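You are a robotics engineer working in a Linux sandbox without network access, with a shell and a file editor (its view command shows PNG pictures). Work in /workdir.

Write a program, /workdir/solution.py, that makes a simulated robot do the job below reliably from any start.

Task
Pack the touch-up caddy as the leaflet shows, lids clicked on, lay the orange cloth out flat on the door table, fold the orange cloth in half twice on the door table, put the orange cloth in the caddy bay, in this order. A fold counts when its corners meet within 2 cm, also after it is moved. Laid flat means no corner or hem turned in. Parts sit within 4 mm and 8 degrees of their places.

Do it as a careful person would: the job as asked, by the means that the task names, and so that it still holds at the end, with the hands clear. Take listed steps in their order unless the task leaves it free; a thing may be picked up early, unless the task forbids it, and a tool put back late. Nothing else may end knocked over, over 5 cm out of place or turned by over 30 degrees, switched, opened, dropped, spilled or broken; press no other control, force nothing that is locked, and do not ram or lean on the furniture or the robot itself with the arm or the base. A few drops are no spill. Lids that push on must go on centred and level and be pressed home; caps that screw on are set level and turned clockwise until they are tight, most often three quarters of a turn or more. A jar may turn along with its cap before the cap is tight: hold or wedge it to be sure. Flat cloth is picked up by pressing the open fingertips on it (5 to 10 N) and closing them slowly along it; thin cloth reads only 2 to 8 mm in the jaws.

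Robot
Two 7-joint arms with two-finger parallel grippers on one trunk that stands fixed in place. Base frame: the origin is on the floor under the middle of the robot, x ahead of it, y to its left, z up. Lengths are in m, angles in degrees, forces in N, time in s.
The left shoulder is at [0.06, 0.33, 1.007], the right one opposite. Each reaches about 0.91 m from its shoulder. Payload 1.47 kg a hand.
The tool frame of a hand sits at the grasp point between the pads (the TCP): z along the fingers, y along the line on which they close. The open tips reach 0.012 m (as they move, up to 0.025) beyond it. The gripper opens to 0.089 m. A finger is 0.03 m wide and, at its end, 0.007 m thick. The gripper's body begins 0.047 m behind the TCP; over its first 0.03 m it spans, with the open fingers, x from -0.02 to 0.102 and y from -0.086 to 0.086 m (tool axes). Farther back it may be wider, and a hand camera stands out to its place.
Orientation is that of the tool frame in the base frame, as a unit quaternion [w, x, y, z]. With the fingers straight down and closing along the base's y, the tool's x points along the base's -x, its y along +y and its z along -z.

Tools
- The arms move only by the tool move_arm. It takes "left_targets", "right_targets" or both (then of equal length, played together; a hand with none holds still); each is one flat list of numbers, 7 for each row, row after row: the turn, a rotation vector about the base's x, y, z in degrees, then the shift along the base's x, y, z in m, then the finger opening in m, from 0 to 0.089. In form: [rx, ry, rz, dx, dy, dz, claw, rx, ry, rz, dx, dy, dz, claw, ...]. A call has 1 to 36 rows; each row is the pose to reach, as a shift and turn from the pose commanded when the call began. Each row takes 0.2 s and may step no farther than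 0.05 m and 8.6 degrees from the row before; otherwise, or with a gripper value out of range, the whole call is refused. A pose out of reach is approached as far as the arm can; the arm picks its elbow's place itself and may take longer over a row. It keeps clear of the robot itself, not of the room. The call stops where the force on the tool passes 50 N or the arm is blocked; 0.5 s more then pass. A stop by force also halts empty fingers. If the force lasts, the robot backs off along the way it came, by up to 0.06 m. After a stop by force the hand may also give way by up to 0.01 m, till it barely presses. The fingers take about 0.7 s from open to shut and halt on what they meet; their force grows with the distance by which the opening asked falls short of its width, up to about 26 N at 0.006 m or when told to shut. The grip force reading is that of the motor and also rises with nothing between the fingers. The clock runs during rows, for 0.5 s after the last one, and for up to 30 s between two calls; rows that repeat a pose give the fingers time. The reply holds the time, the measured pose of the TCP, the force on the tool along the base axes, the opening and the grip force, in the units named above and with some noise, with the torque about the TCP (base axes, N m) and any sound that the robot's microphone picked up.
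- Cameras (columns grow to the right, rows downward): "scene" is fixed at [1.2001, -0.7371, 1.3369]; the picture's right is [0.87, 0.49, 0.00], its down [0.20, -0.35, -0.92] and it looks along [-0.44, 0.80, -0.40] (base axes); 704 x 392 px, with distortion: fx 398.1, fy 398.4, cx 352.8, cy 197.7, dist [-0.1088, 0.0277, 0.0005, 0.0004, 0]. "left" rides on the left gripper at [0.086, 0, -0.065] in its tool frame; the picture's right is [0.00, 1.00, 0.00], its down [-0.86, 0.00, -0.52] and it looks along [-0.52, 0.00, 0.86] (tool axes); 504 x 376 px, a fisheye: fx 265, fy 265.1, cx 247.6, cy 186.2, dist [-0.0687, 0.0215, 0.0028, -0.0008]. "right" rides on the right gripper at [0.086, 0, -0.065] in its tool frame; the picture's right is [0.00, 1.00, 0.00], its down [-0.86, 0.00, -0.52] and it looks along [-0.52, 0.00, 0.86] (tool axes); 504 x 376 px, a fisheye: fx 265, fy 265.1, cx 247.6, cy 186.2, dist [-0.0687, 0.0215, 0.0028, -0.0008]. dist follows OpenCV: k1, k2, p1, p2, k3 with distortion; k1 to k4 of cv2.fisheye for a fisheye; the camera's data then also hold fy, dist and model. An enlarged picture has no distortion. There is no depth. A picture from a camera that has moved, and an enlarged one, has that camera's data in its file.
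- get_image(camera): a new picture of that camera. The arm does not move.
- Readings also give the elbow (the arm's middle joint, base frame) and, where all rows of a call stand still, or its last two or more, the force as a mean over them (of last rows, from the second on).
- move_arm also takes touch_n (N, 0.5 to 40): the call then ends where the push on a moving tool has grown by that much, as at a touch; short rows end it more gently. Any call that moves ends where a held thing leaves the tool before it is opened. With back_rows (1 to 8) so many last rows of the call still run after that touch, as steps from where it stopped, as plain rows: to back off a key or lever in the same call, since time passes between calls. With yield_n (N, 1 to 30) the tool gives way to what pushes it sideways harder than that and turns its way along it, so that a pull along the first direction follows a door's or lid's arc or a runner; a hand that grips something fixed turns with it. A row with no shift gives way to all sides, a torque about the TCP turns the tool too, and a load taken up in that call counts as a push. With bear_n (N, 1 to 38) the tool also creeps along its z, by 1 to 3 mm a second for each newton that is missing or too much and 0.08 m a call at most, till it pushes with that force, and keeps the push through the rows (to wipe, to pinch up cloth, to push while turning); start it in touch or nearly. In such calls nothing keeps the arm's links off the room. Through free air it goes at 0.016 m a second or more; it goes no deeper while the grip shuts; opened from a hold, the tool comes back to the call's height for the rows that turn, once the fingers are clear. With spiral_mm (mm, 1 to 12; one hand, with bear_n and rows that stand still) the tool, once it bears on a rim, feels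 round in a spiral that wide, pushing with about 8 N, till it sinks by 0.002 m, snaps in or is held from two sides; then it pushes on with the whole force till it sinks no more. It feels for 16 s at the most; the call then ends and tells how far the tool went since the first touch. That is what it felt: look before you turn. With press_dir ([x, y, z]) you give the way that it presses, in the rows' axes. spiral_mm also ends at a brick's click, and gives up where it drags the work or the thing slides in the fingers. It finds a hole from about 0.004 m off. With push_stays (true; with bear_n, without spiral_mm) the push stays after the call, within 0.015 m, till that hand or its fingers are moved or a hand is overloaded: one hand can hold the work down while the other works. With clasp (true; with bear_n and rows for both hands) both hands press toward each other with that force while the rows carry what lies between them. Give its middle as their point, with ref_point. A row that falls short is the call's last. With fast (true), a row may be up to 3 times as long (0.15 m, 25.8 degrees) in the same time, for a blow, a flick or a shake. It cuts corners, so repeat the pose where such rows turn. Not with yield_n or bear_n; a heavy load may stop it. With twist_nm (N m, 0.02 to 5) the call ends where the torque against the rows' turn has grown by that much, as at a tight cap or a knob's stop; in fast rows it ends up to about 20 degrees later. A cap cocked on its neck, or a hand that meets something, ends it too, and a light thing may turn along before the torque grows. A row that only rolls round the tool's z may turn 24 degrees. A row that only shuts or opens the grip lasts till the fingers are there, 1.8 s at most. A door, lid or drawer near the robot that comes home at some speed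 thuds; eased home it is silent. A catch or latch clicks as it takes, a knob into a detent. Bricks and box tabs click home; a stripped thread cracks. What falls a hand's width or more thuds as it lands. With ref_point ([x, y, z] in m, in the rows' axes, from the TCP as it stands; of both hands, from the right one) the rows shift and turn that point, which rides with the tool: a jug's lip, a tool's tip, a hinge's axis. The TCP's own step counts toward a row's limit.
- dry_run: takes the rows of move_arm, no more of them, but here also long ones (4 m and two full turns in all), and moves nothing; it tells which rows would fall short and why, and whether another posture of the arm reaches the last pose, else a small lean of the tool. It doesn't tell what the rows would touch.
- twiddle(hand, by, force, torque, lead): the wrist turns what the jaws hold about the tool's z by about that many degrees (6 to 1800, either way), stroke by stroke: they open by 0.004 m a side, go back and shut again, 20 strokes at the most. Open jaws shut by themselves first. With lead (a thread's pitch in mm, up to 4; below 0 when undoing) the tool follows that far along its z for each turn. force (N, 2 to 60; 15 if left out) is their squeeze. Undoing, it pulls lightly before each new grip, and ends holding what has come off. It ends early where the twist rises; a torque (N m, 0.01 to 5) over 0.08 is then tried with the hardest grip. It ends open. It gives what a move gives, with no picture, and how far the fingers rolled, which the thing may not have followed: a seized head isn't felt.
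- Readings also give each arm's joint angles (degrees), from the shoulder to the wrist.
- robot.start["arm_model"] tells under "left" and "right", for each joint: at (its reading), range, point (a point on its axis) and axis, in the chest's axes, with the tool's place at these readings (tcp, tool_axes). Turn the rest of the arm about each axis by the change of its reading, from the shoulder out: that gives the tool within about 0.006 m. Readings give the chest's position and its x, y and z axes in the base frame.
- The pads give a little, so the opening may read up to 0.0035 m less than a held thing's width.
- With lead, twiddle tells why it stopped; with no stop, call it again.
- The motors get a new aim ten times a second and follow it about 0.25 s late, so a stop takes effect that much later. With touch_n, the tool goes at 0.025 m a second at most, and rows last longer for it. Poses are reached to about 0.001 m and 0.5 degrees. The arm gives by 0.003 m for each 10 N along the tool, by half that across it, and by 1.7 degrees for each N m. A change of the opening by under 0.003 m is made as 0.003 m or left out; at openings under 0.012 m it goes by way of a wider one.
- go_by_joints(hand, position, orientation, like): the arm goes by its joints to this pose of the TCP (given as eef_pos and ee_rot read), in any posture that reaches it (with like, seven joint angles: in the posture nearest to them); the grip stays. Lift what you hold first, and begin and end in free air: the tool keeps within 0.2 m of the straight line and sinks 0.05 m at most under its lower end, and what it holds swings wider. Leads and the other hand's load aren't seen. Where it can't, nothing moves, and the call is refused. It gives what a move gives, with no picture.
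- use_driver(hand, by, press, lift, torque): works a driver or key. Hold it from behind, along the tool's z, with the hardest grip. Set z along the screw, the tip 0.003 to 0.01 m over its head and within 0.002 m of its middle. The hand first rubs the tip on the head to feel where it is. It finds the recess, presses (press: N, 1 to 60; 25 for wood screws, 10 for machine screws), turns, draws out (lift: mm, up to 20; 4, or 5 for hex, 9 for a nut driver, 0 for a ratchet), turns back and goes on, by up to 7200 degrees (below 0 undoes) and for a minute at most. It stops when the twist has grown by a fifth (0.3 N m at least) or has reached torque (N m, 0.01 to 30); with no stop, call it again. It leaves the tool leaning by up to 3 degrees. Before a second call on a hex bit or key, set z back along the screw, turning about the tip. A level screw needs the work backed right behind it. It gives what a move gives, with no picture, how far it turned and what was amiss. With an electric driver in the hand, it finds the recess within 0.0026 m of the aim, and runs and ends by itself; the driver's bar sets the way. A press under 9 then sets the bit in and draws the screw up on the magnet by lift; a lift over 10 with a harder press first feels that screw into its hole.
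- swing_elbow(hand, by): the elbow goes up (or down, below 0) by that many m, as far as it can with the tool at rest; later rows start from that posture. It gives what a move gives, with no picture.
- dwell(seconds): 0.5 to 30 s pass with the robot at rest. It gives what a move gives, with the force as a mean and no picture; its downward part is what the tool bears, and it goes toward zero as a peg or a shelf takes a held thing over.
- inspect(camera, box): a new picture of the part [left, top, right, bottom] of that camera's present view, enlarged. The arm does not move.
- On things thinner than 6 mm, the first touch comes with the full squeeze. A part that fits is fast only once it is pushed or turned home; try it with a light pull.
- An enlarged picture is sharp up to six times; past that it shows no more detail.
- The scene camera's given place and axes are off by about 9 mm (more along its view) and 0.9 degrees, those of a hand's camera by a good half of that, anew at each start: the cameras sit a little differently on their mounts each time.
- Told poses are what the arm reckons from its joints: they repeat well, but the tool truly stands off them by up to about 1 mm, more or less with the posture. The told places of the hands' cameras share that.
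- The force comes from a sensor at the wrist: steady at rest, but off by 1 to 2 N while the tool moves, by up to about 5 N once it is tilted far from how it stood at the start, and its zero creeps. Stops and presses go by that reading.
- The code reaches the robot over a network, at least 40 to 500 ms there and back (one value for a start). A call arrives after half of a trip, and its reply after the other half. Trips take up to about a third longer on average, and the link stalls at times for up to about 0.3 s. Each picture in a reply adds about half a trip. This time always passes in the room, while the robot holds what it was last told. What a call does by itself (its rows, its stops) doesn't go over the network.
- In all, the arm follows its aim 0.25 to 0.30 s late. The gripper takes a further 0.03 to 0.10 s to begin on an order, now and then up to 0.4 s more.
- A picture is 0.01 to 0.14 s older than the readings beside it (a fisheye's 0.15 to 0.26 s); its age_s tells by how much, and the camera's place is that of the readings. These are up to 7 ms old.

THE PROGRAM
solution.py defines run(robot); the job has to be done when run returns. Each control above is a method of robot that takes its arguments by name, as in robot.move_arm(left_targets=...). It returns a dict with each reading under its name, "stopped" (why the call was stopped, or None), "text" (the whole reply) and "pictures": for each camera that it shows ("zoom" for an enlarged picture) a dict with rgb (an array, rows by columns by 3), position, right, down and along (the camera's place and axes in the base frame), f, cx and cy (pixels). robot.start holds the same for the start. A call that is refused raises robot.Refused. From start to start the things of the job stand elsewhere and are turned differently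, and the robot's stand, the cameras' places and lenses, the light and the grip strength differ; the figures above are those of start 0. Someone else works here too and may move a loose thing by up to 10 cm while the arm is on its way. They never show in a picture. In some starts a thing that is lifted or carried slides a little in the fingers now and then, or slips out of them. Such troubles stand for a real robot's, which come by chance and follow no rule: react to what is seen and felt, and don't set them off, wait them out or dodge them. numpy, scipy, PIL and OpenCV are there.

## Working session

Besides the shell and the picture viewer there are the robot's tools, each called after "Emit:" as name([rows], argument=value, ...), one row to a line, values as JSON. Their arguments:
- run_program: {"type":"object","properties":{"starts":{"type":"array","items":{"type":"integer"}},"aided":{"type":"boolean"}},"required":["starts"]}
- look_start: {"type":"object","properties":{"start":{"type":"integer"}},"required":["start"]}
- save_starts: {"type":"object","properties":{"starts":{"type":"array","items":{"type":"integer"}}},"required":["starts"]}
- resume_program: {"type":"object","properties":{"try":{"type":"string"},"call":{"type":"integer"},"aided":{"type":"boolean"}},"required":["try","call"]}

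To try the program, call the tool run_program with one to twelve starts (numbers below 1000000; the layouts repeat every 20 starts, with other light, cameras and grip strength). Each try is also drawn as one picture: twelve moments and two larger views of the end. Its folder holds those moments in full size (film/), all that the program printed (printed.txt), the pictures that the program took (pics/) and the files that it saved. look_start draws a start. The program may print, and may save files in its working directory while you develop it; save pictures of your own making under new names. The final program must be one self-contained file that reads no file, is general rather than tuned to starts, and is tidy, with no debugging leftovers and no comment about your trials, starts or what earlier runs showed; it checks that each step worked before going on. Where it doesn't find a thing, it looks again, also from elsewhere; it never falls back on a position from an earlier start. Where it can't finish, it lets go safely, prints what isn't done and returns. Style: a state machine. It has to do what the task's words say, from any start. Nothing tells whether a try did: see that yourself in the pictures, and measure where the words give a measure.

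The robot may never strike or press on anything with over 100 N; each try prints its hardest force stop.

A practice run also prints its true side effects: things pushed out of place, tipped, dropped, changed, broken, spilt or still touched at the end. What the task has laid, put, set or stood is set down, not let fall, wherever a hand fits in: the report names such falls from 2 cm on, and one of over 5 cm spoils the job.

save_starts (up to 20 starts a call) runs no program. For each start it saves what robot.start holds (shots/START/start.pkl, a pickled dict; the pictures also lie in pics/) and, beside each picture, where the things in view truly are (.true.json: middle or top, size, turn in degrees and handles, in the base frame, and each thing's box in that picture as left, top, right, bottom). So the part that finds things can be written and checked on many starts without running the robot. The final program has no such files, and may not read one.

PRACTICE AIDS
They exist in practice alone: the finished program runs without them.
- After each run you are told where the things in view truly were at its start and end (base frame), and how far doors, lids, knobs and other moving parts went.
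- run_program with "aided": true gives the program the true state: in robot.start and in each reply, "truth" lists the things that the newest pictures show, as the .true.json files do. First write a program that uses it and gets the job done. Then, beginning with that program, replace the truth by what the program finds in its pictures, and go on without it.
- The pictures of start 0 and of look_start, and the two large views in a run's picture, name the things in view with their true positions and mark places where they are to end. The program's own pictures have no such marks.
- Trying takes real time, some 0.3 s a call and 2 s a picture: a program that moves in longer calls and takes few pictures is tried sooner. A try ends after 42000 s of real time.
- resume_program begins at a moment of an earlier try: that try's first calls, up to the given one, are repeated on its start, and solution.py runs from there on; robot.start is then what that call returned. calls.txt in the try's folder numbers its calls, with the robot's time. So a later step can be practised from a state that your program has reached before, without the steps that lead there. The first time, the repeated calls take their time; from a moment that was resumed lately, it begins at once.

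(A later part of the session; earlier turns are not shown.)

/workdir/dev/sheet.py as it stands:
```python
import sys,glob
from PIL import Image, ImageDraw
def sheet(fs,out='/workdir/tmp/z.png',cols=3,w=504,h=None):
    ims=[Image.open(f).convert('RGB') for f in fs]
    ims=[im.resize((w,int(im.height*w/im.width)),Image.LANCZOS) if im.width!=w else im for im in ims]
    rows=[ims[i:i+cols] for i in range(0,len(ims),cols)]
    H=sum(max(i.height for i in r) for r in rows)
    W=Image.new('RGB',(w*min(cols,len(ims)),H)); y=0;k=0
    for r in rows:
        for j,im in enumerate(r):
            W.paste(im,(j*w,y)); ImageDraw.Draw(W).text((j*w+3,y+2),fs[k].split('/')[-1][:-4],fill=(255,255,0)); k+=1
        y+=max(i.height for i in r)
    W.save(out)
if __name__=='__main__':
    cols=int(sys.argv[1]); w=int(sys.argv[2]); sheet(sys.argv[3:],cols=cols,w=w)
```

```bash
cd /workdir; for s in 29; do echo "=== $s"; awk '/^> note_place/{exit} {print}' runs/023_start$s/log.txt | sed 's/stopped in row \(.\) (left hand): the force on the tool changed.*/TOUCH/' | cut -c1-220 | head -48; done; tail -20 runs/023_start29/log.txt | cut -c1-200;  cat runs/023_start29/printed.txt | head
```

```text
=== 29
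> get_ready 0.0
rack [0.655 0.58  0.006] [ 0.001 -0.002 -0.005 -0.    -0.008  0.002] 1.0055999999999998
   rack [-1.006 -0.504 -0.004] 0.99
loose [('lid', 'black', [0.529, 0.648, 0.0]), ('lid', 'black', [0.529, 0.512, 0.0]), ('lid', 'black', [0.529, 0.58, 0.0]), ('jar', 'white', [0.473, 0.646, 0.0]), ('jar', 'sage', [0.471, 0.512, 0.0]), ('jar', 'walnut', [0
   rack [ 0.508  0.272 -0.03 ] 1.0
== stick white 30.3
   at [0.59  0.58  0.057] room 0.0026 0 0 -0.0 0.05689988753651676 ([0.59, 0.58, 0.892], 90.0, 0)
   held False 0.048 [-0.61  -0.155 -1.449] [-0.1  0.1 -0.2]
   peck [0. 0.] [ 0.099  0.107 -0.101] 0.048 ["TOUCH
   peck [0.  0.8] [ 0.149 -0.693 -1.2  ] 0.048 ["TOUCH
   peck [-0.  -0.8] [-0.15   0.207 -0.3  ] 0.048 ["TOUCH
   peck [0.8 0. ] [ 0.749 -0.492 -0.2  ] 0.048 ["TOUCH
   peck [-0.8  0. ] [-0.001  0.207 -0.401] 0.048 ["TOUCH
   peck [0.99 0.99] [ 0.559  0.067 -1.3  ] 0.048 ["TOUCH
   peck [-0.99 -0.99] [ 0.84  -0.403 -0.3  ] 0.048 ["TOUCH
   peck [-0.99  0.99] [-0.012 -0.283 -0.101] 0.048 ["TOUCH
   peck [ 0.99 -0.99] [ 0.06   0.098 -0.3  ] 0.048 ["TOUCH
   PUT BACK 0.048
   rack [-0.662 -0.075  0.04 ] 0.98
loose [('lid', 'black', [0.529, 0.648, 0.0]), ('lid', 'black', [0.529, 0.58, 0.0]), ('lid', 'black', [0.531, 0.512, 0.0]), ('jar', 'white', [0.473, 0.646, 0.0]), ('jar', 'sage', [0.471, 0.512, 0.0]), ('jar', 'walnut', [0
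   rack [ 0.637 -0.285 -0.055] 1.0
== stick white 74.6
   at [ 0.591  0.579 -0.461] room 0.0032 0 0 -0.0 -0.46078519706881593 ([0.589, 0.58, 0.892], 90.0, 0)
   held False 0.048 [-0.356 -0.54  -0.349] [-0.1 -0.1 -0.1]
   peck [0. 0.] [-0.22   0.731 -0.101] 0.048 ["TOUCH
   peck [0.  0.8] [ 0.48  -0.169 -0.101] 0.048 ["TOUCH
   peck [-0.  -0.8] [-0.819  0.131 -0.101] 0.048 ["TOUCH
   peck [0.8 0. ] [ 0.28   0.431 -0.301] 0.048 ["TOUCH
   peck [-0.8  0. ] [ 0.28   0.13  -0.201] 0.048 ["TOUCH
   peck [0.99 0.99] [ 0.59  -0.612 -2.501] 0.048 []
   rack [ 0.076  0.496 -0.005] 1.0
   seated [ 0.468 -0.666] 0.09796624142506971
== stick sage 103.0
   at [ 0.59   0.647 -0.191] room 0.0141 90 3 -0.0 89.80850209897298 ([0.59, 0.648, 0.892], 90.0, 0)
   held False 0.0144 [-1.417  0.414 -0.89 ] [-0.1  0.  -0.2]
   peck [0. 0.] [ 0.354  0.211 -0.589] 0.0144 ["TOUCH
   peck [0.  0.8] [-0.072  0.404  0.004] 0.0144 ["TOUCH
   peck [-0.  -0.8] [ 0.329  0.404 -2.896] 0.0144 ["TOUCH
  !move 125.5 {'left': array([41.,  7., -9.])} []
   rack [-0.583  0.661 -0.446] 0.91
   seated [1.098 3.114] 0.11976643975822299
== stick walnut 125.5
  !move 127.2 {'left': array([107., 110., -10.])} []
   GONE
  !move 128.3 {'left': array([ 194.,   -4., -165.])} []
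   rack [-0.512  0.01   0.368] 0.76
loose [('lid', 'black', [0.53, 0.649, 0.0]), ('lid', 'black', [0.532, 0.579, 0.0]), ('lid', 'black', [0.532, 0.511, 0.0]), ('jar', 'white', [0.472, 0.649, 0.0]), ('jar', 'sage', [0.472, 0.513, 0.0]), ('jar', 'walnut', [0
  !move 131.3 {'left': array([59.,  6., 19.])} []
stand None 0.27 ([0.537, -0.015, 1.013], 92.0)
  !move 164.3 {'left': array([ 112.,  667., -225.])} []
stand None 0.3 ([0.537, -0.015, 1.013], 92.0)
  !move 165.3 {'left': array([ 212.,  664., -223.])} []
stand None 0.33 ([0.537, -0.015, 1.013], 92.0)
ERROR Traceback (most recent call last):
  File "solution.py", line 1494, in run
    state = state()
  File "solution.py", line 1010, in note_place
    self.find()
    ~~~~~~~~~^^
  File "solution.py", line 1007, in find
    raise Trouble('the leaflet was not found')
<run_path>.Trouble: the leaflet was not found

> give_up 165.3
  !move 166.7 {'left': array([  1.,   4., -35.])} []
> withdraw 167.7
  !move 168.5 {'left': array([ -1.,  -1., -91.])} []
UNDONE ['packing the walnut stick', 'packing the white jar', 'packing the sage jar', 'packing the walnut jar', 'packing the black lid', 'packing the black lid', 'packing the black lid', 'packing the w
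```

```bash
cd /workdir; cat dev/kin.py; cat tmp/fake.py; for s in 32 37 40; do grep -n -B3 -A3 "CARRY" runs/023_start$s/log.txt | head -24 | cut -c1-220; done
```

```text
import numpy as np, pickle
from scipy.spatial.transform import Rotation as Rot
from scipy.optimize import least_squares
class Arm:
    def __init__(s, start, side):
        m=start['arm_model'][side]
        s.at=np.radians(m['at']); s.rng=np.radians(m['range'])
        c=np.array(start['chest position'])
        s.pt=np.array(m['point'])+c; s.ax=np.array(m['axis']); s.ax/=np.linalg.norm(s.ax,axis=1)[:,None]
        s.tcp=np.array(m['tcp'])+c; s.R0=np.array(m['tool_axes']).T
    def fk(s,q):
        R=np.eye(3); t=np.zeros(3); pts=[]
        for i in range(7):
            pts.append(R@s.pt[i]+t)
            Ri=Rot.from_rotvec(s.ax[i]*(q[i]-s.at[i])).as_matrix()
            t=t+R@(s.pt[i]-Ri@s.pt[i]); R=R@Ri
        return R@s.tcp+t, R@s.R0, np.array(pts)
    def ik(s,p,R,q0=None):
        q0=s.at if q0 is None else q0
        def f(q):
            a,b,_=s.fk(q)
            return np.r_[a-p,0.2*Rot.from_matrix(b@R.T).as_rotvec(),1e-3*(q-q0)]
        r=least_squares(f,q0,bounds=(s.rng[:,0],s.rng[:,1]))
        return r.x,np.linalg.norm(r.fun[:6])
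def tool(yaw,tilt):
    # yaw: heading of the lean; closing axis horizontal
    return Rot.from_euler('z',yaw,degrees=True).as_matrix()@Rot.from_euler('y',-tilt,degrees=True).as_matrix()@np.diag([-1.,1,-1])
if __name__=='__main__':
    st=pickle.load(open('/workdir/shots/3/start.pkl','rb'))
    L=Arm(st,'left')
    print(np.round(L.pt,4),L.tcp)
    for name,p,yaws in [('slot hi',(0.695,0.75,0.91),(0,90)),('slot hi up',(0.695,0.75,0.98),(0,90)),('jar hi',(0.655,0.75,0.93),(0,35)),('jar hi up',(0.655,0.75,1.0),(0,35)),('stick out',(0.65,0.82,0.9),(0,40,90)),('c',(0.8,0.35,0.9),(0,)),('c',(0.85,0.35,0.9),(0,)),('c',(0.9,0.35,0.9),(0,)),('c',(0.85,0.55,0.9),(15,)),('c',(0.85,0.15,0.9),(-15,))]:
        for yaw in yaws:
            for tilt in range(0,70,3):
                q,e=L.ik(np.array(p),tool(yaw,tilt))
                if e<1.5e-3 and False: pass
                a,b,_=L.fk(q)
                if np.linalg.norm(a-p)<3e-4:
                    print(name,p,'yaw',yaw,'min tilt',tilt,np.round(np.degrees(q)));break
            else: print(name,p,yaw,'none')
import sys,glob,json,pickle,os; exec(open('/workdir/solution.py').read())
def dbg(*a): print(*a)
class FakeRobot:
    Refused=KeyError
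    def __init__(s):
        s.start=pickle.load(open('/workdir/shots/0/start.pkl','rb')); s.st=dict(s.start); s.st['stopped']=None; s.t=0
    def move_arm(s,**kw):
        for side in ('left','right'):
            if side+'_targets' in kw:
                rows=np.reshape(kw[side+'_targets'],(-1,7)); d=np.diff(np.vstack([np.zeros(7),rows]),axis=0); assert np.linalg.norm(d[:,3:6],axis=1).max()<0.05
                Rs=Rot.from_rotvec(np.vstack([np.zeros(3),rows[:,:3]]),degrees=True); assert np.degrees((Rs[1:]*Rs[:-1].inv()).magnitude()).max()<8.6
                r=rows[-1]; w,x,y,z=s.st[side+'_ee_rot']; x,y,z,w=(Rot.from_rotvec(r[:3],degrees=True)*Rot.from_quat([x,y,z,w])).as_quat()
                s.st[side+'_ee_rot']=[w,x,y,z]; s.st[side+'_eef_pos']=np.array(s.st[side+'_eef_pos'])+r[3:6]; s.st[side+'_width']=max(r[6],0.002); n=len(rows)
        s.st['time_s']+=n*0.2+0.7; return dict(s.st)
    def go_by_joints(s,hand,position,orientation,like): s.st[hand+'_eef_pos']=position; s.st[hand+'_ee_rot']=orientation; return dict(s.st)
    def inspect(s,**k): return {'pictures':{'zoom':dict(s.start['pictures']['left'])}}
def outline(f,wy=0.119):
    im=cv2.imread('/workdir/'+f)[...,::-1].astype(np.float32); o=Map.__new__(Map); o.cell=0.001; o.origin=np.array([0.84,wy+0.28]); rows,cols=np.indices(im.shape[:2]); o.grid=o.xy(np.dstack([cols,rows])); o.rgb=im; o.seen=im.max(2)>0
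    return Outline(o,cloth_mask(o,np.median(tints(im[50:,:60].reshape(-1,3)),0)))
os.chdir('/workdir/tmp')
13-   at [0.589 0.562 0.083] room 0.0109 90 27 0.009 90.08296369997689 ([0.59, 0.562, 0.892], 90.0, 0)
14-   held False 0.0145 [-0.151 -0.17   0.177] [-0.2  0.1  0.4]
15-  !move 71.5 {'left': array([-54., -68.,  -0.])} ['stopped in row 5 (left hand): the held thing left the tool; the commanded pose is now the measured one']
16:   CARRY stopped in row 5 (left hand): the held thing left the tool; the commanded pose is now the measured one 0.0053
17-   PUT BACK 0.0053
18-   rack [ 0.076 -0.109  0.084] 0.92
19-loose [('lid', 'black', [0.529, 0.698, 0.0]), ('lid', 'black', [0.529, 0.562, 0.0]), ('lid', 'black', [0.529, 0.63, 0.0]), ('jar', 'white', [0.471, 0.696, 0.0]), ('jar', 'sage', [0.469, 0.562, 0.0]), ('jar', 'walnut',
--
49-   at [ 0.469  0.697 -2.806] room 0.0060 0 36 0.0 105.0 ([0.47, 0.698, 0.906], 90.0, 0)
50-   held False 0.0348 [-0.463 -0.314  0.587] [-0.1  0.3  0.5]
51-  !move 189.6 {'left': array([-153.,  117.,   54.])} ['stopped in row 5 (left hand): the held thing left the tool; the commanded pose is now the measured one']
52:   CARRY stopped in row 5 (left hand): the held thing left the tool; the commanded pose is now the measured one 0.0272
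53-   PUT BACK 0.0272
54-   rack [-0.707  0.529  0.137] 0.85
55-loose [('lid', 'black', [0.528, 0.698, 0.0]), ('lid', 'black', [0.528, 0.564, 0.0]), ('lid', 'black', [0.528, 0.63, 0.0]), ('jar', 'white', [0.464, 0.692, 0.0]), ('jar', 'sage', [0.468, 0.562, 0.0]), ('jar', 'walnut',
--
70-   at [ 0.461  0.692 -2.499] room 0.0075 0 0 0.0 15.0 ([0.462, 0.693, 0.906], 93.0, 0)
71-   held False 0.0343 [-0.467  0.064 -1.636] [-0.1  0.2  0.3]
72-  !move 260.1 {'left': array([ 1.,  0., 46.])} ['stopped in row 11 (left hand): the held thing left the tool; the commanded pose is now the measured one']
73:   CARRY stopped in row 11 (left hand): the held thing left the tool; the commanded pose is now the measured one 0.0269
74-   PUT BACK 0.0269
75-   rack [-0.535  0.45   0.134] 0.77
76-loose [('lid', 'black', [0.528, 0.697, 0.0]), ('lid', 'black', [0.528, 0.563, 0.0]), ('lid', 'black', [0.528, 0.629, 0.0]), ('jar', 'white', [0.552, 0.597, 0.0]), ('marker', 'walnut', [0.5, 0.597, 0.0])]
77-   at [0.499 0.647 0.001] room 0.0434 0 9 0.0 15.0 ([0.5, 0.646, 0.921], 90.0, 0)
78-   held False 0.0147 [-0.603  0.087 -0.763] [ 0.6 -0.8 -0.1]
79-  !move 258.8 {'left': array([-44., -21.,  28.])} []
80:   CARRY fell short 0.0147
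81-   PUT BACK 0.0147
82-  !move 259.8 {'left': array([111.,  48.,  52.])} []
83:   CARRY fell short 0.0147
84-  !move 261.4 {'left': array([  0.,  -2., -26.])} []
85-   rack [ 0.695 -0.579  0.98 ] 0.58
86-loose [('marker', 'walnut', [0.609, 0.694, 0.0])]
--
89-   at [0.609 0.695 0.   ] room 0.0121 0 9 0.0 15.0 ([0.61, 0.695, 0.921], 101.0, 0)
90-   held False 0.0152 [ 0.063  0.164 -0.263] [ 0.1 -0.7 -0.1]
91-  !move 275.4 {'left': array([-46., -20.,  29.])} []
92:   CARRY fell short 0.0147
93-   PUT BACK 0.0147
94-  !move 276.4 {'left': array([-0., -0., 51.])} []
95:   CARRY fell short 0.0147
96-  !move 278.1 {'left': array([  0.,  -1., -26.])} []
97-   rack [ 0.846 -0.282  0.667] 0.6
98-loose [('marker', 'walnut', [0.609, 0.696, 0.0])]
--
101-   at [0.61  0.696 0.   ] room 0.0120 0 9 0.0 15.0 ([0.61, 0.696, 0.921], 96.0, 0)
102-   held False 0.0147 [ 0.492 -0.183  0.037] [ 0.3 -1.1 -0.2]
83-   at [ 0.5    0.647 -0.001] room 0.0437 0 9 0.0 15.0 ([0.5, 0.646, 0.921], 90.0, 0)
84-   held False 0.0147 [-0.153  0.265  0.137] [-0.1  0.  -0.3]
85-  !move 249.7 {'left': array([-44., -21.,  28.])} []
86:   CARRY fell short 0.0147
87-   PUT BACK 0.0147
88-  !move 250.8 {'left': array([111.,  48.,  50.])} []
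89:   CARRY fell short 0.0147
90-  !move 252.3 {'left': array([ -1.,  -1., -28.])} []
91-   rack [0.083 0.14  0.933] 0.56
92-loose [('marker', 'walnut', [0.61, 0.694, 0.0])]
--
95-   at [ 0.612  0.694 -0.001] room 0.0118 0 9 0.0 15.0 ([0.611, 0.694, 0.921], 100.0, 0)
96-   held False 0.0147 [ 0.405 -0.439  0.137] [-0.1  0.1 -0.1]
97-  !move 266.2 {'left': array([-42., -21.,  28.])} []
98:   CARRY fell short 0.0147
99-   PUT BACK 0.0147
100-  !move 267.1 {'left': array([ 1., -0., 49.])} []
101:   CARRY fell short 0.0147
102-  !move 269.0 {'left': array([  0.,  -0., -27.])} []
103-   rack [ 0.862 -1.569  0.732] 0.54
104-loose [('marker', 'walnut', [0.611, 0.693, 0.0])]
--
107-   at [ 0.613  0.694 -0.   ] room 0.0118 0 9 0.0 15.0 ([0.612, 0.694, 0.921], 89.0, 0)
108-   held False 0.0147 [-0.222  0.49   0.037] [ 0.2  0.1 -0.1]
```

```bash
cd /workdir; cat dev/rows.py; for s in 21 22 25 26; do echo "=== $s"; grep -E "^(SEE|taut|pinch)" runs/023_start$s/log.txt | sed 's/look_at_cloth //' | cut -c1-175; done
```

```text
import sys,glob,cv2,numpy as np
run,w,sl=sys.argv[1],int(sys.argv[2]),sys.argv[3]; h=int(w*0.86); rows=[]
for s in sys.argv[4:]:
    fs=eval('sorted(glob.glob("runs/%s_start%s/see*.png"))[%s]'%(run,s,sl)); ims=[cv2.resize(cv2.imread(f),(w,h),interpolation=cv2.INTER_AREA) for f in fs]
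    for i,f in zip(ims,fs): cv2.putText(i,s+'.'+f[-6:-4],(2,12),0,0.45,(0,255,255))
    rows.append(np.hstack(ims) if ims else np.zeros((h,w,3),np.uint8))
W=max(r.shape[1] for r in rows); cv2.imwrite('tmp/z.png',np.vstack([np.pad(r,((0,0),(0,W-r.shape[1]),(0,0))) for r in rows]))
=== 21
SEE 0 find_heap None t 201.8 share 0.204 sides [139. 169. 129. 126.] gaps [21. 15. 17. 15.] 0.2 d [ 98. 116. 114.  83. 187. 151.] z [ 1.  1. 44. 12.]
pinch None [([0.673, 0.392], -48, np.float64(0.0), 0.0035)]
SEE 1 find_heap one hand t 224.3 share 0.229 sides [262.  95. 238.  82.] gaps [18.  1. 12. 15.] 0.26 d [ 34. 243. 203. 219. 185.  60.] z [1. 9. 8. 1.]
SEE 2 one hand t 247.9 share 0.258 sides [288.  93. 265.  86.] gaps [17.  2. 21. 11.] 0.26 d [ 34. 243. 203. 219. 185.  60.] z [1. 9. 8. 1.]
pinch None [([0.659, 0.443], 40, np.float64(0.0), 0.0019)]
SEE 3 one hand t 270.2 share 0.352 sides [205. 270.  94. 307.] gaps [ 4. 15. 23. 59.] 0.35 d [105. 346.  79. 247.  32. 272.] z [ 1.  9.  1. 22.]
pinch None [([0.663, 0.232], -16, np.float64(0.0), 0.0016), ([0.582, -0.046], -16, np.float64(0.0), 0.0019)]
taut diagonal True 0.376 0.0016 0.0019
SEE 4 diagonal t 294.4 share 0.527 sides [216. 441. 286. 223.] gaps [ 26.  15.  15. 141.] 0.54 d [250. 448. 310. 290.  60. 282.] z [1. 5. 1. 1.]
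pinch None [([0.521, 0.295], 35, np.float64(0.0), 0.0019), ([0.662, 0.094], 35, np.float64(10.0), 0.0019)]
taut hem False 0.223 0.0019 0.0019
SEE 5 hem t 319.0 share 1.000 sides [310. 303. 307. 316.] gaps [6. 0. 5. 7.] 0.97 d [309. 444. 311. 306. 429. 308.] z [1. 3. 2. 1.]
pinch None [([0.466, 0.229], 1, np.float64(0.0), 0.0019), ([0.469, -0.015], 1, np.float64(0.0), 0.0019)]
taut square True 0.218 0.0019 0.0019
SEE 6 square t 340.5 share 0.940 sides [283. 307. 293. 316.] gaps [1. 8. 6. 5.] 0.91 d [285. 431. 307. 306. 418. 302.] z [1. 1. 1. 1.]
pinch None [([0.695, 0.255], 4, np.float64(0.0), 0.0019), ([0.712, -0.001], 4, np.float64(12.0), 0.0019)]
taut square False 0.223 0.0019 0.0019
SEE 7 square t 364.6 share 1.008 sides [312. 306. 307. 315.] gaps [2. 4. 5. 4.] 0.98 d [311. 446. 314. 312. 436. 310.] z [1. 2. 2. 1.]
pinch None [([0.606, 0.254], 91, np.float64(0.0), 0.0019), ([0.609, -0.029], 91, np.float64(0.0), 0.0019)]
SEE 9 check_first_fold None t 387.0 share 0.519 sides [314. 156. 314. 158.] gaps [3. 7. 4. 1.] 0.51 d [  3. 302. 313. 299. 310.  11.] z [2. 1. 9. 8.]
SEE 10 check_first_fold None t 397.4 share 0.518 sides [314. 156. 313. 157.] gaps [2. 7. 4. 1.] 0.51 d [  3. 302. 313. 299. 310.  11.] z [2. 1. 9. 8.]
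SEE 11 check_first_fold None t 406.9 share 0.519 sides [314. 157. 314. 158.] gaps [2. 8. 4. 1.] 0.51 d [  3. 302. 313. 299. 310.  11.] z [2. 1. 9. 8.]
SEE 12 check_first_fold None t 416.6 share 0.518 sides [314. 156. 313. 157.] gaps [3. 8. 4. 1.] 0.51 d [  3. 302. 313. 299. 310.  11.] z [2. 1. 9. 8.]
SEE 13 check_first_fold None t 426.1 share 0.519 sides [314. 157. 314. 157.] gaps [2. 8. 4. 1.] 0.51 d [  3. 302. 313. 299. 310.  11.] z [2. 1. 9. 8.]
=== 22
SEE 0 find_heap None t 198.6 share 0.257 sides [176. 115. 202. 149.] gaps [26. 15.  8. 24.] 0.26 d [ 82.  97. 117.  81. 198. 190.] z [ 1.  4. 31. 12.]
pinch None [([0.76, 0.282], 67, np.float64(10.0), 0.0031)]
SEE 1 find_heap one hand t 224.9 share 0.221 sides [105. 237.  94. 197.] gaps [39. 13. 18.  2.] 0.22 d [ 74. 181. 187. 188. 190.  19.] z [ 1.  1.  1. 18.]
SEE 2 one hand t 252.4 share 0.227 sides [104. 239. 102. 193.] gaps [31. 15. 21.  1.] 0.22 d [ 74. 181. 187. 188. 190.  19.] z [ 1.  1.  1. 18.]
pinch None [([0.718, 0.491], -85, np.float64(0.0), 0.0023)]
SEE 3 one hand t 277.6 share 0.411 sides [316. 154. 262. 124.] gaps [16.  9.  0. 16.] 0.41 d [ 48. 282. 190. 305. 187. 166.] z [1. 1. 2. 2.]
pinch None [([0.56, 0.122], -9, np.float64(0.0), 0.0021), ([0.524, -0.099], -9, np.float64(0.0), 0.0021)]
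taut hem True 0.356 0.0021 0.0021
SEE 4 hem t 302.9 share 0.450 sides [412. 185. 263. 206.] gaps [ 27. 123.  15.  15.] 0.45 d [114. 406. 240. 296. 141. 251.] z [1. 1. 1. 3.]
pinch None [([0.473, 0.244], 2, np.float64(0.0), 0.0023), ([0.484, -0.112], 2, np.float64(0.0), 0.0021)]
taut diagonal True 0.345 0.0023 0.0021
SEE 5 diagonal t 327.2 share 0.474 sides [416. 203. 268. 215.] gaps [ 27. 135.  15.  15.] 0.47 d [140. 420. 253. 294. 126. 272.] z [3. 1. 8. 1.]
pinch None [([0.623, 0.034], -41, np.float64(0.0), 0.0021), ([0.484, -0.124], -41, np.float64(0.0), 0.0016)]
taut hem False 0.191 0.0021 0.0016
SEE 6 hem t 354.4 share 0.902 sides [299. 318. 301. 271.] gaps [ 9.  4. 10. 30.] 0.87 d [307. 430. 282. 288. 334. 219.] z [17.  1.  1.  1.]
pinch None [([0.466, 0.201], 5, np.float64(0.0), 0.0016), ([0.49, -0.056], 5, np.float64(0.0), 0.0021)]
taut square True 0.238 0.0016 0.0021
SEE 7 square t 377.6 share 0.938 sides [309. 274. 312. 311.] gaps [ 4.  2. 36. 11.] 0.9 d [302. 414. 263. 277. 373. 273.] z [12.  1.  1.  3.]
pinch None [([0.435, 0.177], 1, np.float64(0.0), 0.0021), ([0.441, -0.072], 1, np.float64(0.0), 0.0021)]
taut square True 0.222 0.0021 0.0021
SEE 8 square t 401.2 share 0.936 sides [306. 282. 311. 301.] gaps [ 4.  3. 31.  3.] 0.92 d [312. 429. 268. 288. 378. 276.] z [5. 2. 1. 4.]
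pinch None [([0.697, 0.153], 1, np.float64(0.0), 0.0021), ([0.701, -0.076], 1, np.float64(2.0), 0.0021)]
taut square False 0.205 0.0021 0.0021
SEE 9 square t 428.7 share 0.992 sides [304. 307. 315. 307.] gaps [ 3.  7. 23.  3.] 0.96 d [311. 442. 276. 311. 389. 283.] z [6. 1. 1. 1.]
pinch None [([0.485, 0.21], -3, np.float64(0.0), 0.0021), ([0.473, -0.035], -3, np.float64(0.0), 0.0021)]
taut square True 0.223 0.0021 0.0021
SEE 10 square t 451.2 share 0.959 sides [308. 295. 310. 298.] gaps [ 1.  8. 24.  5.] 0.93 d [313. 443. 272. 301. 378. 280.] z [5. 2. 1. 1.]
pinch None [([0.699, 0.153], 3, np.float64(0.0), 0.0021), ([0.713, -0.083], 3, np.float64(4.0), 0.0021)]
taut square False 0.206 0.0021 0.0021
SEE 11 square t 477.1 share 0.867 sides [263. 295. 289. 303.] gaps [3. 5. 8. 9.] 0.84 d [269. 392. 266. 293. 387. 274.] z [1. 1. 1. 1.]
=== 25
SEE 0 find_heap None t 276.3 share 0.278 sides [165. 135. 209. 156.] gaps [27.  1. 31. 18.] 0.27 d [ 92.  88. 152.  65. 235. 196.] z [ 1.  8. 30. 32.]
pinch None [([0.724, 0.384], -68, np.float64(0.0), 0.0023)]
SEE 1 find_heap one hand t 299.4 share 0.213 sides [264. 107. 261.  70.] gaps [17. 47. 15. 23.] 0.22 d [ 50. 197. 158. 232. 195.  48.] z [ 1. 39.  4.  1.]
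SEE 2 one hand t 325.5 share 0.222 sides [107. 256.  77. 286.] gaps [51. 15.  7. 18.] 0.22 d [ 50. 197. 158. 232. 195.  48.] z [ 1. 39.  4.  1.]
pinch None [([0.686, 0.415], -30, np.float64(0.0), 0.002)]
SEE 3 one hand t 349.8 share 0.492 sides [343. 160. 266. 181.] gaps [29. 15. 40. 16.] 0.47 d [ 48. 298. 125. 299. 148. 193.] z [ 1. 22.  1.  1.]
pinch None [([0.673, 0.186], -38, np.float64(0.0), 0.0032), ([0.5, -0.035], -38, np.float64(0.0), 0.0023)]
taut diagonal True 0.312 0.0036 0.0023
SEE 4 diagonal t 371.8 share 0.586 sides [295. 311. 323. 335.] gaps [193.  29.  16.  23.] 0.57 d [175. 397. 307. 265. 152. 312.] z [1. 0. 1. 5.]
pinch None [([0.479, 0.297], 53, np.float64(0.0), 0.0016), ([0.677, 0.149], 53, np.float64(20.0), 0.002)]
taut hem False 0.278 0.0016 0.002
SEE 5 hem t 396.4 share 0.969 sides [309. 308. 311. 292.] gaps [ 2. 11. 13. 24.] 0.93 d [272. 426. 302. 288. 399. 307.] z [ 1. 23.  4.  1.]
pinch None [([0.549, 0.265], -23, np.float64(0.0), 0.0023), ([0.457, 0.051], -23, np.float64(0.0), 0.0023)]
taut square True 0.208 0.0023 0.0023
SEE 6 square t 418.9 share 0.965 sides [310. 314. 299. 302.] gaps [24.  3.  8. 12.] 0.92 d [285. 434. 311. 299. 402. 288.] z [1. 1. 2. 1.]
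pinch None [([0.719, 0.272], -1, np.float64(0.0), 0.002), ([0.713, 0.03], -1, np.float64(18.0), 0.002)]
taut square False 0.208 0.002 0.002
SEE 7 square t 443.9 share 0.928 sides [310. 299. 282. 317.] gaps [26. 22.  6. 11.] 0.9 d [294. 380. 306. 232. 399. 275.] z [ 1. 17.  1.  2.]
pinch stopped in row 16 (right hand): the held thing left the tool; the commanded pose is now the measured one [([0.48, 0.208], 6, np.float64(0.0), 0.002), ([0.5, 0.005], 6, n
SEE 8 None t 457.2 share 0.923 sides [308. 302. 279. 312.] gaps [23. 18.  6. 10.] 0.89 d [295. 383. 305. 236. 397. 272.] z [ 1. 10.  1.  3.]
pinch None [([0.475, 0.202], 5, np.float64(0.0), 0.002), ([0.494, -0.022], 5, np.float64(0.0), 0.002)]
taut square True 0.192 0.002 0.002
SEE 9 square t 478.6 share 0.913 sides [303. 279. 315. 312.] gaps [30. 26.  8. 24.] 0.88 d [287. 382. 297. 249. 387. 257.] z [2. 3. 1. 2.]
pinch None [([0.711, 0.244], -6, np.float64(0.0), 0.002), ([0.685, 0.005], -6, np.float64(8.0), 0.002)]
taut square False 0.207 0.002 0.002
SEE 10 square t 504.7 share 0.973 sides [311. 309. 300. 307.] gaps [19.  7. 11.  8.] 0.93 d [297. 431. 306. 292. 402. 284.] z [1. 9. 6. 3.]
pinch None [([0.469, 0.213], 6, np.float64(0.0), 0.002), ([0.495, -0.034], 6, np.float64(0.0), 0.002)]
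taut square True 0.224 0.002 0.002
SEE 11 square t 525.6 share 0.867 sides [256. 305. 287. 310.] gaps [16.  7.  7.  6.] 0.82 d [233. 406. 306. 298. 381. 274.] z [1. 1. 6. 3.]
=== 26
SEE 0 find_heap None t 286.7 share 0.208 sides [102. 167. 209. 115.] gaps [15. 15. 15. 17.] 0.23 d [ 93.  85. 152.  73. 241. 201.] z [ 1.  6. 40. 42.]
pinch None [([0.619, 0.282], 0, np.float64(0.0), 0.0032)]
SEE 1 find_heap one hand t 315.6 share 0.265 sides [139. 295. 104. 208.] gaps [28. 25. 29. 15.] 0.27 d [186.  39.  50. 154. 198.  49.] z [ 0.  2. 12. 32.]
SEE 2 one hand t 348.0 share 0.263 sides [141. 294. 103. 208.] gaps [29. 21. 32. 15.] 0.27 d [186.  39.  50. 154. 198.  49.] z [ 0.  2. 12. 32.]
pinch None [([0.616, 0.413], -86, np.float64(0.0), 0.002)]
SEE 3 one hand t 374.7 share 0.518 sides [314. 182. 355. 177.] gaps [43. 30. 23. 59.] 0.5 d [271. 122. 129. 211. 395. 244.] z [1. 1. 4. 4.]
pinch None [([0.639, 0.271], -7, np.float64(0.0), 0.002), ([0.596, -0.058], -7, np.float64(0.0), 0.0024)]
taut diagonal True 0.365 0.002 0.0024
SEE 4 diagonal t 402.9 share 0.609 sides [325. 303. 296. 300.] gaps [193.  15.   7.   3.] 0.6 d [307.  85. 298. 265. 439. 239.] z [1. 1. 1. 2.]
pinch None [([0.475, 0.286], 44, np.float64(0.0), 0.002), ([0.64, 0.117], 44, np.float64(10.0), 0.002)]
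taut hem False 0.209 0.002 0.002
SEE 5 hem t 433.6 share 0.989 sides [315. 308. 297. 311.] gaps [ 2. 10.  6.  6.] 0.95 d [300. 429. 305. 308. 434. 307.] z [1. 1. 1. 1.]
pinch None [([0.465, 0.226], 1, np.float64(0.0), 0.002), ([0.468, -0.022], 1, np.float64(0.0), 0.002)]
taut square True 0.222 0.002 0.002
SEE 6 square t 461.0 share 0.908 sides [298. 303. 272. 307.] gaps [3. 7. 5. 7.] 0.87 d [270. 412. 303. 313. 420. 290.] z [1. 4. 1. 4.]
pinch None [([0.714, 0.241], -5, np.float64(0.0), 0.002), ([0.692, -0.005], -5, np.float64(8.0), 0.002)]
taut square False 0.223 0.002 0.002
SEE 7 square t 490.8 share 1.005 sides [307. 314. 309. 313.] gaps [2. 9. 9. 4.] 0.97 d [306. 439. 310. 311. 432. 305.] z [1. 4. 1. 2.]
pinch None [([0.464, 0.234], 1, np.float64(0.0), 0.002), ([0.468, -0.02], 1, np.float64(0.0), 0.002)]
taut square True 0.222 0.002 0.002
SEE 8 square t 516.6 share 0.928 sides [310. 272. 310. 303.] gaps [5. 5. 8. 5.] 0.88 d [272. 423. 305. 314. 416. 295.] z [1. 4. 1. 5.]
pinch None [([0.717, 0.232], -5, np.float64(0.0), 0.002), ([0.697, -0.017], -5, np.float64(8.0), 0.002)]
taut square False 0.223 0.002 0.002
SEE 9 square t 544.1 share 1.007 sides [311. 312. 312. 307.] gaps [5. 6. 4. 6.] 0.97 d [307. 441. 312. 313. 431. 300.] z [1. 3. 2. 1.]
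pinch None [([0.607, 0.253], 90, np.float64(0.0), 0.002), ([0.607, -0.029], 90, np.float64(0.0), 0.002)]
SEE 11 check_first_fold None t 572.7 share 0.518 sides [314. 156. 324. 155.] gaps [6. 5. 6. 0.] 0.51 d [  6. 321. 313. 315. 308.   9.] z [3. 1. 1. 5.]
SEE 12 check_first_fold None t 585.6 share 0.519 sides [313. 156. 324. 155.] gaps [6. 5. 7. 0.] 0.51 d [  6. 321. 313. 315. 308.   9.] z [3. 1. 1. 5.]
SEE 13 check_first_fold None t 597.6 share 0.519 sides [314. 156. 324. 156.] gaps [6. 5. 7. 0.] 0.51 d [  6. 321. 313. 315. 308.   9.] z [3. 1. 1. 5.]
```

```bash
cd /workdir; python dev/sheet.py 4 480 runs/023_start22/see0[6-9].png runs/023_start22/see1[01].png runs/023_start25/see0[5-9].png runs/023_start25/see10.png
```

```text
(no output)
```

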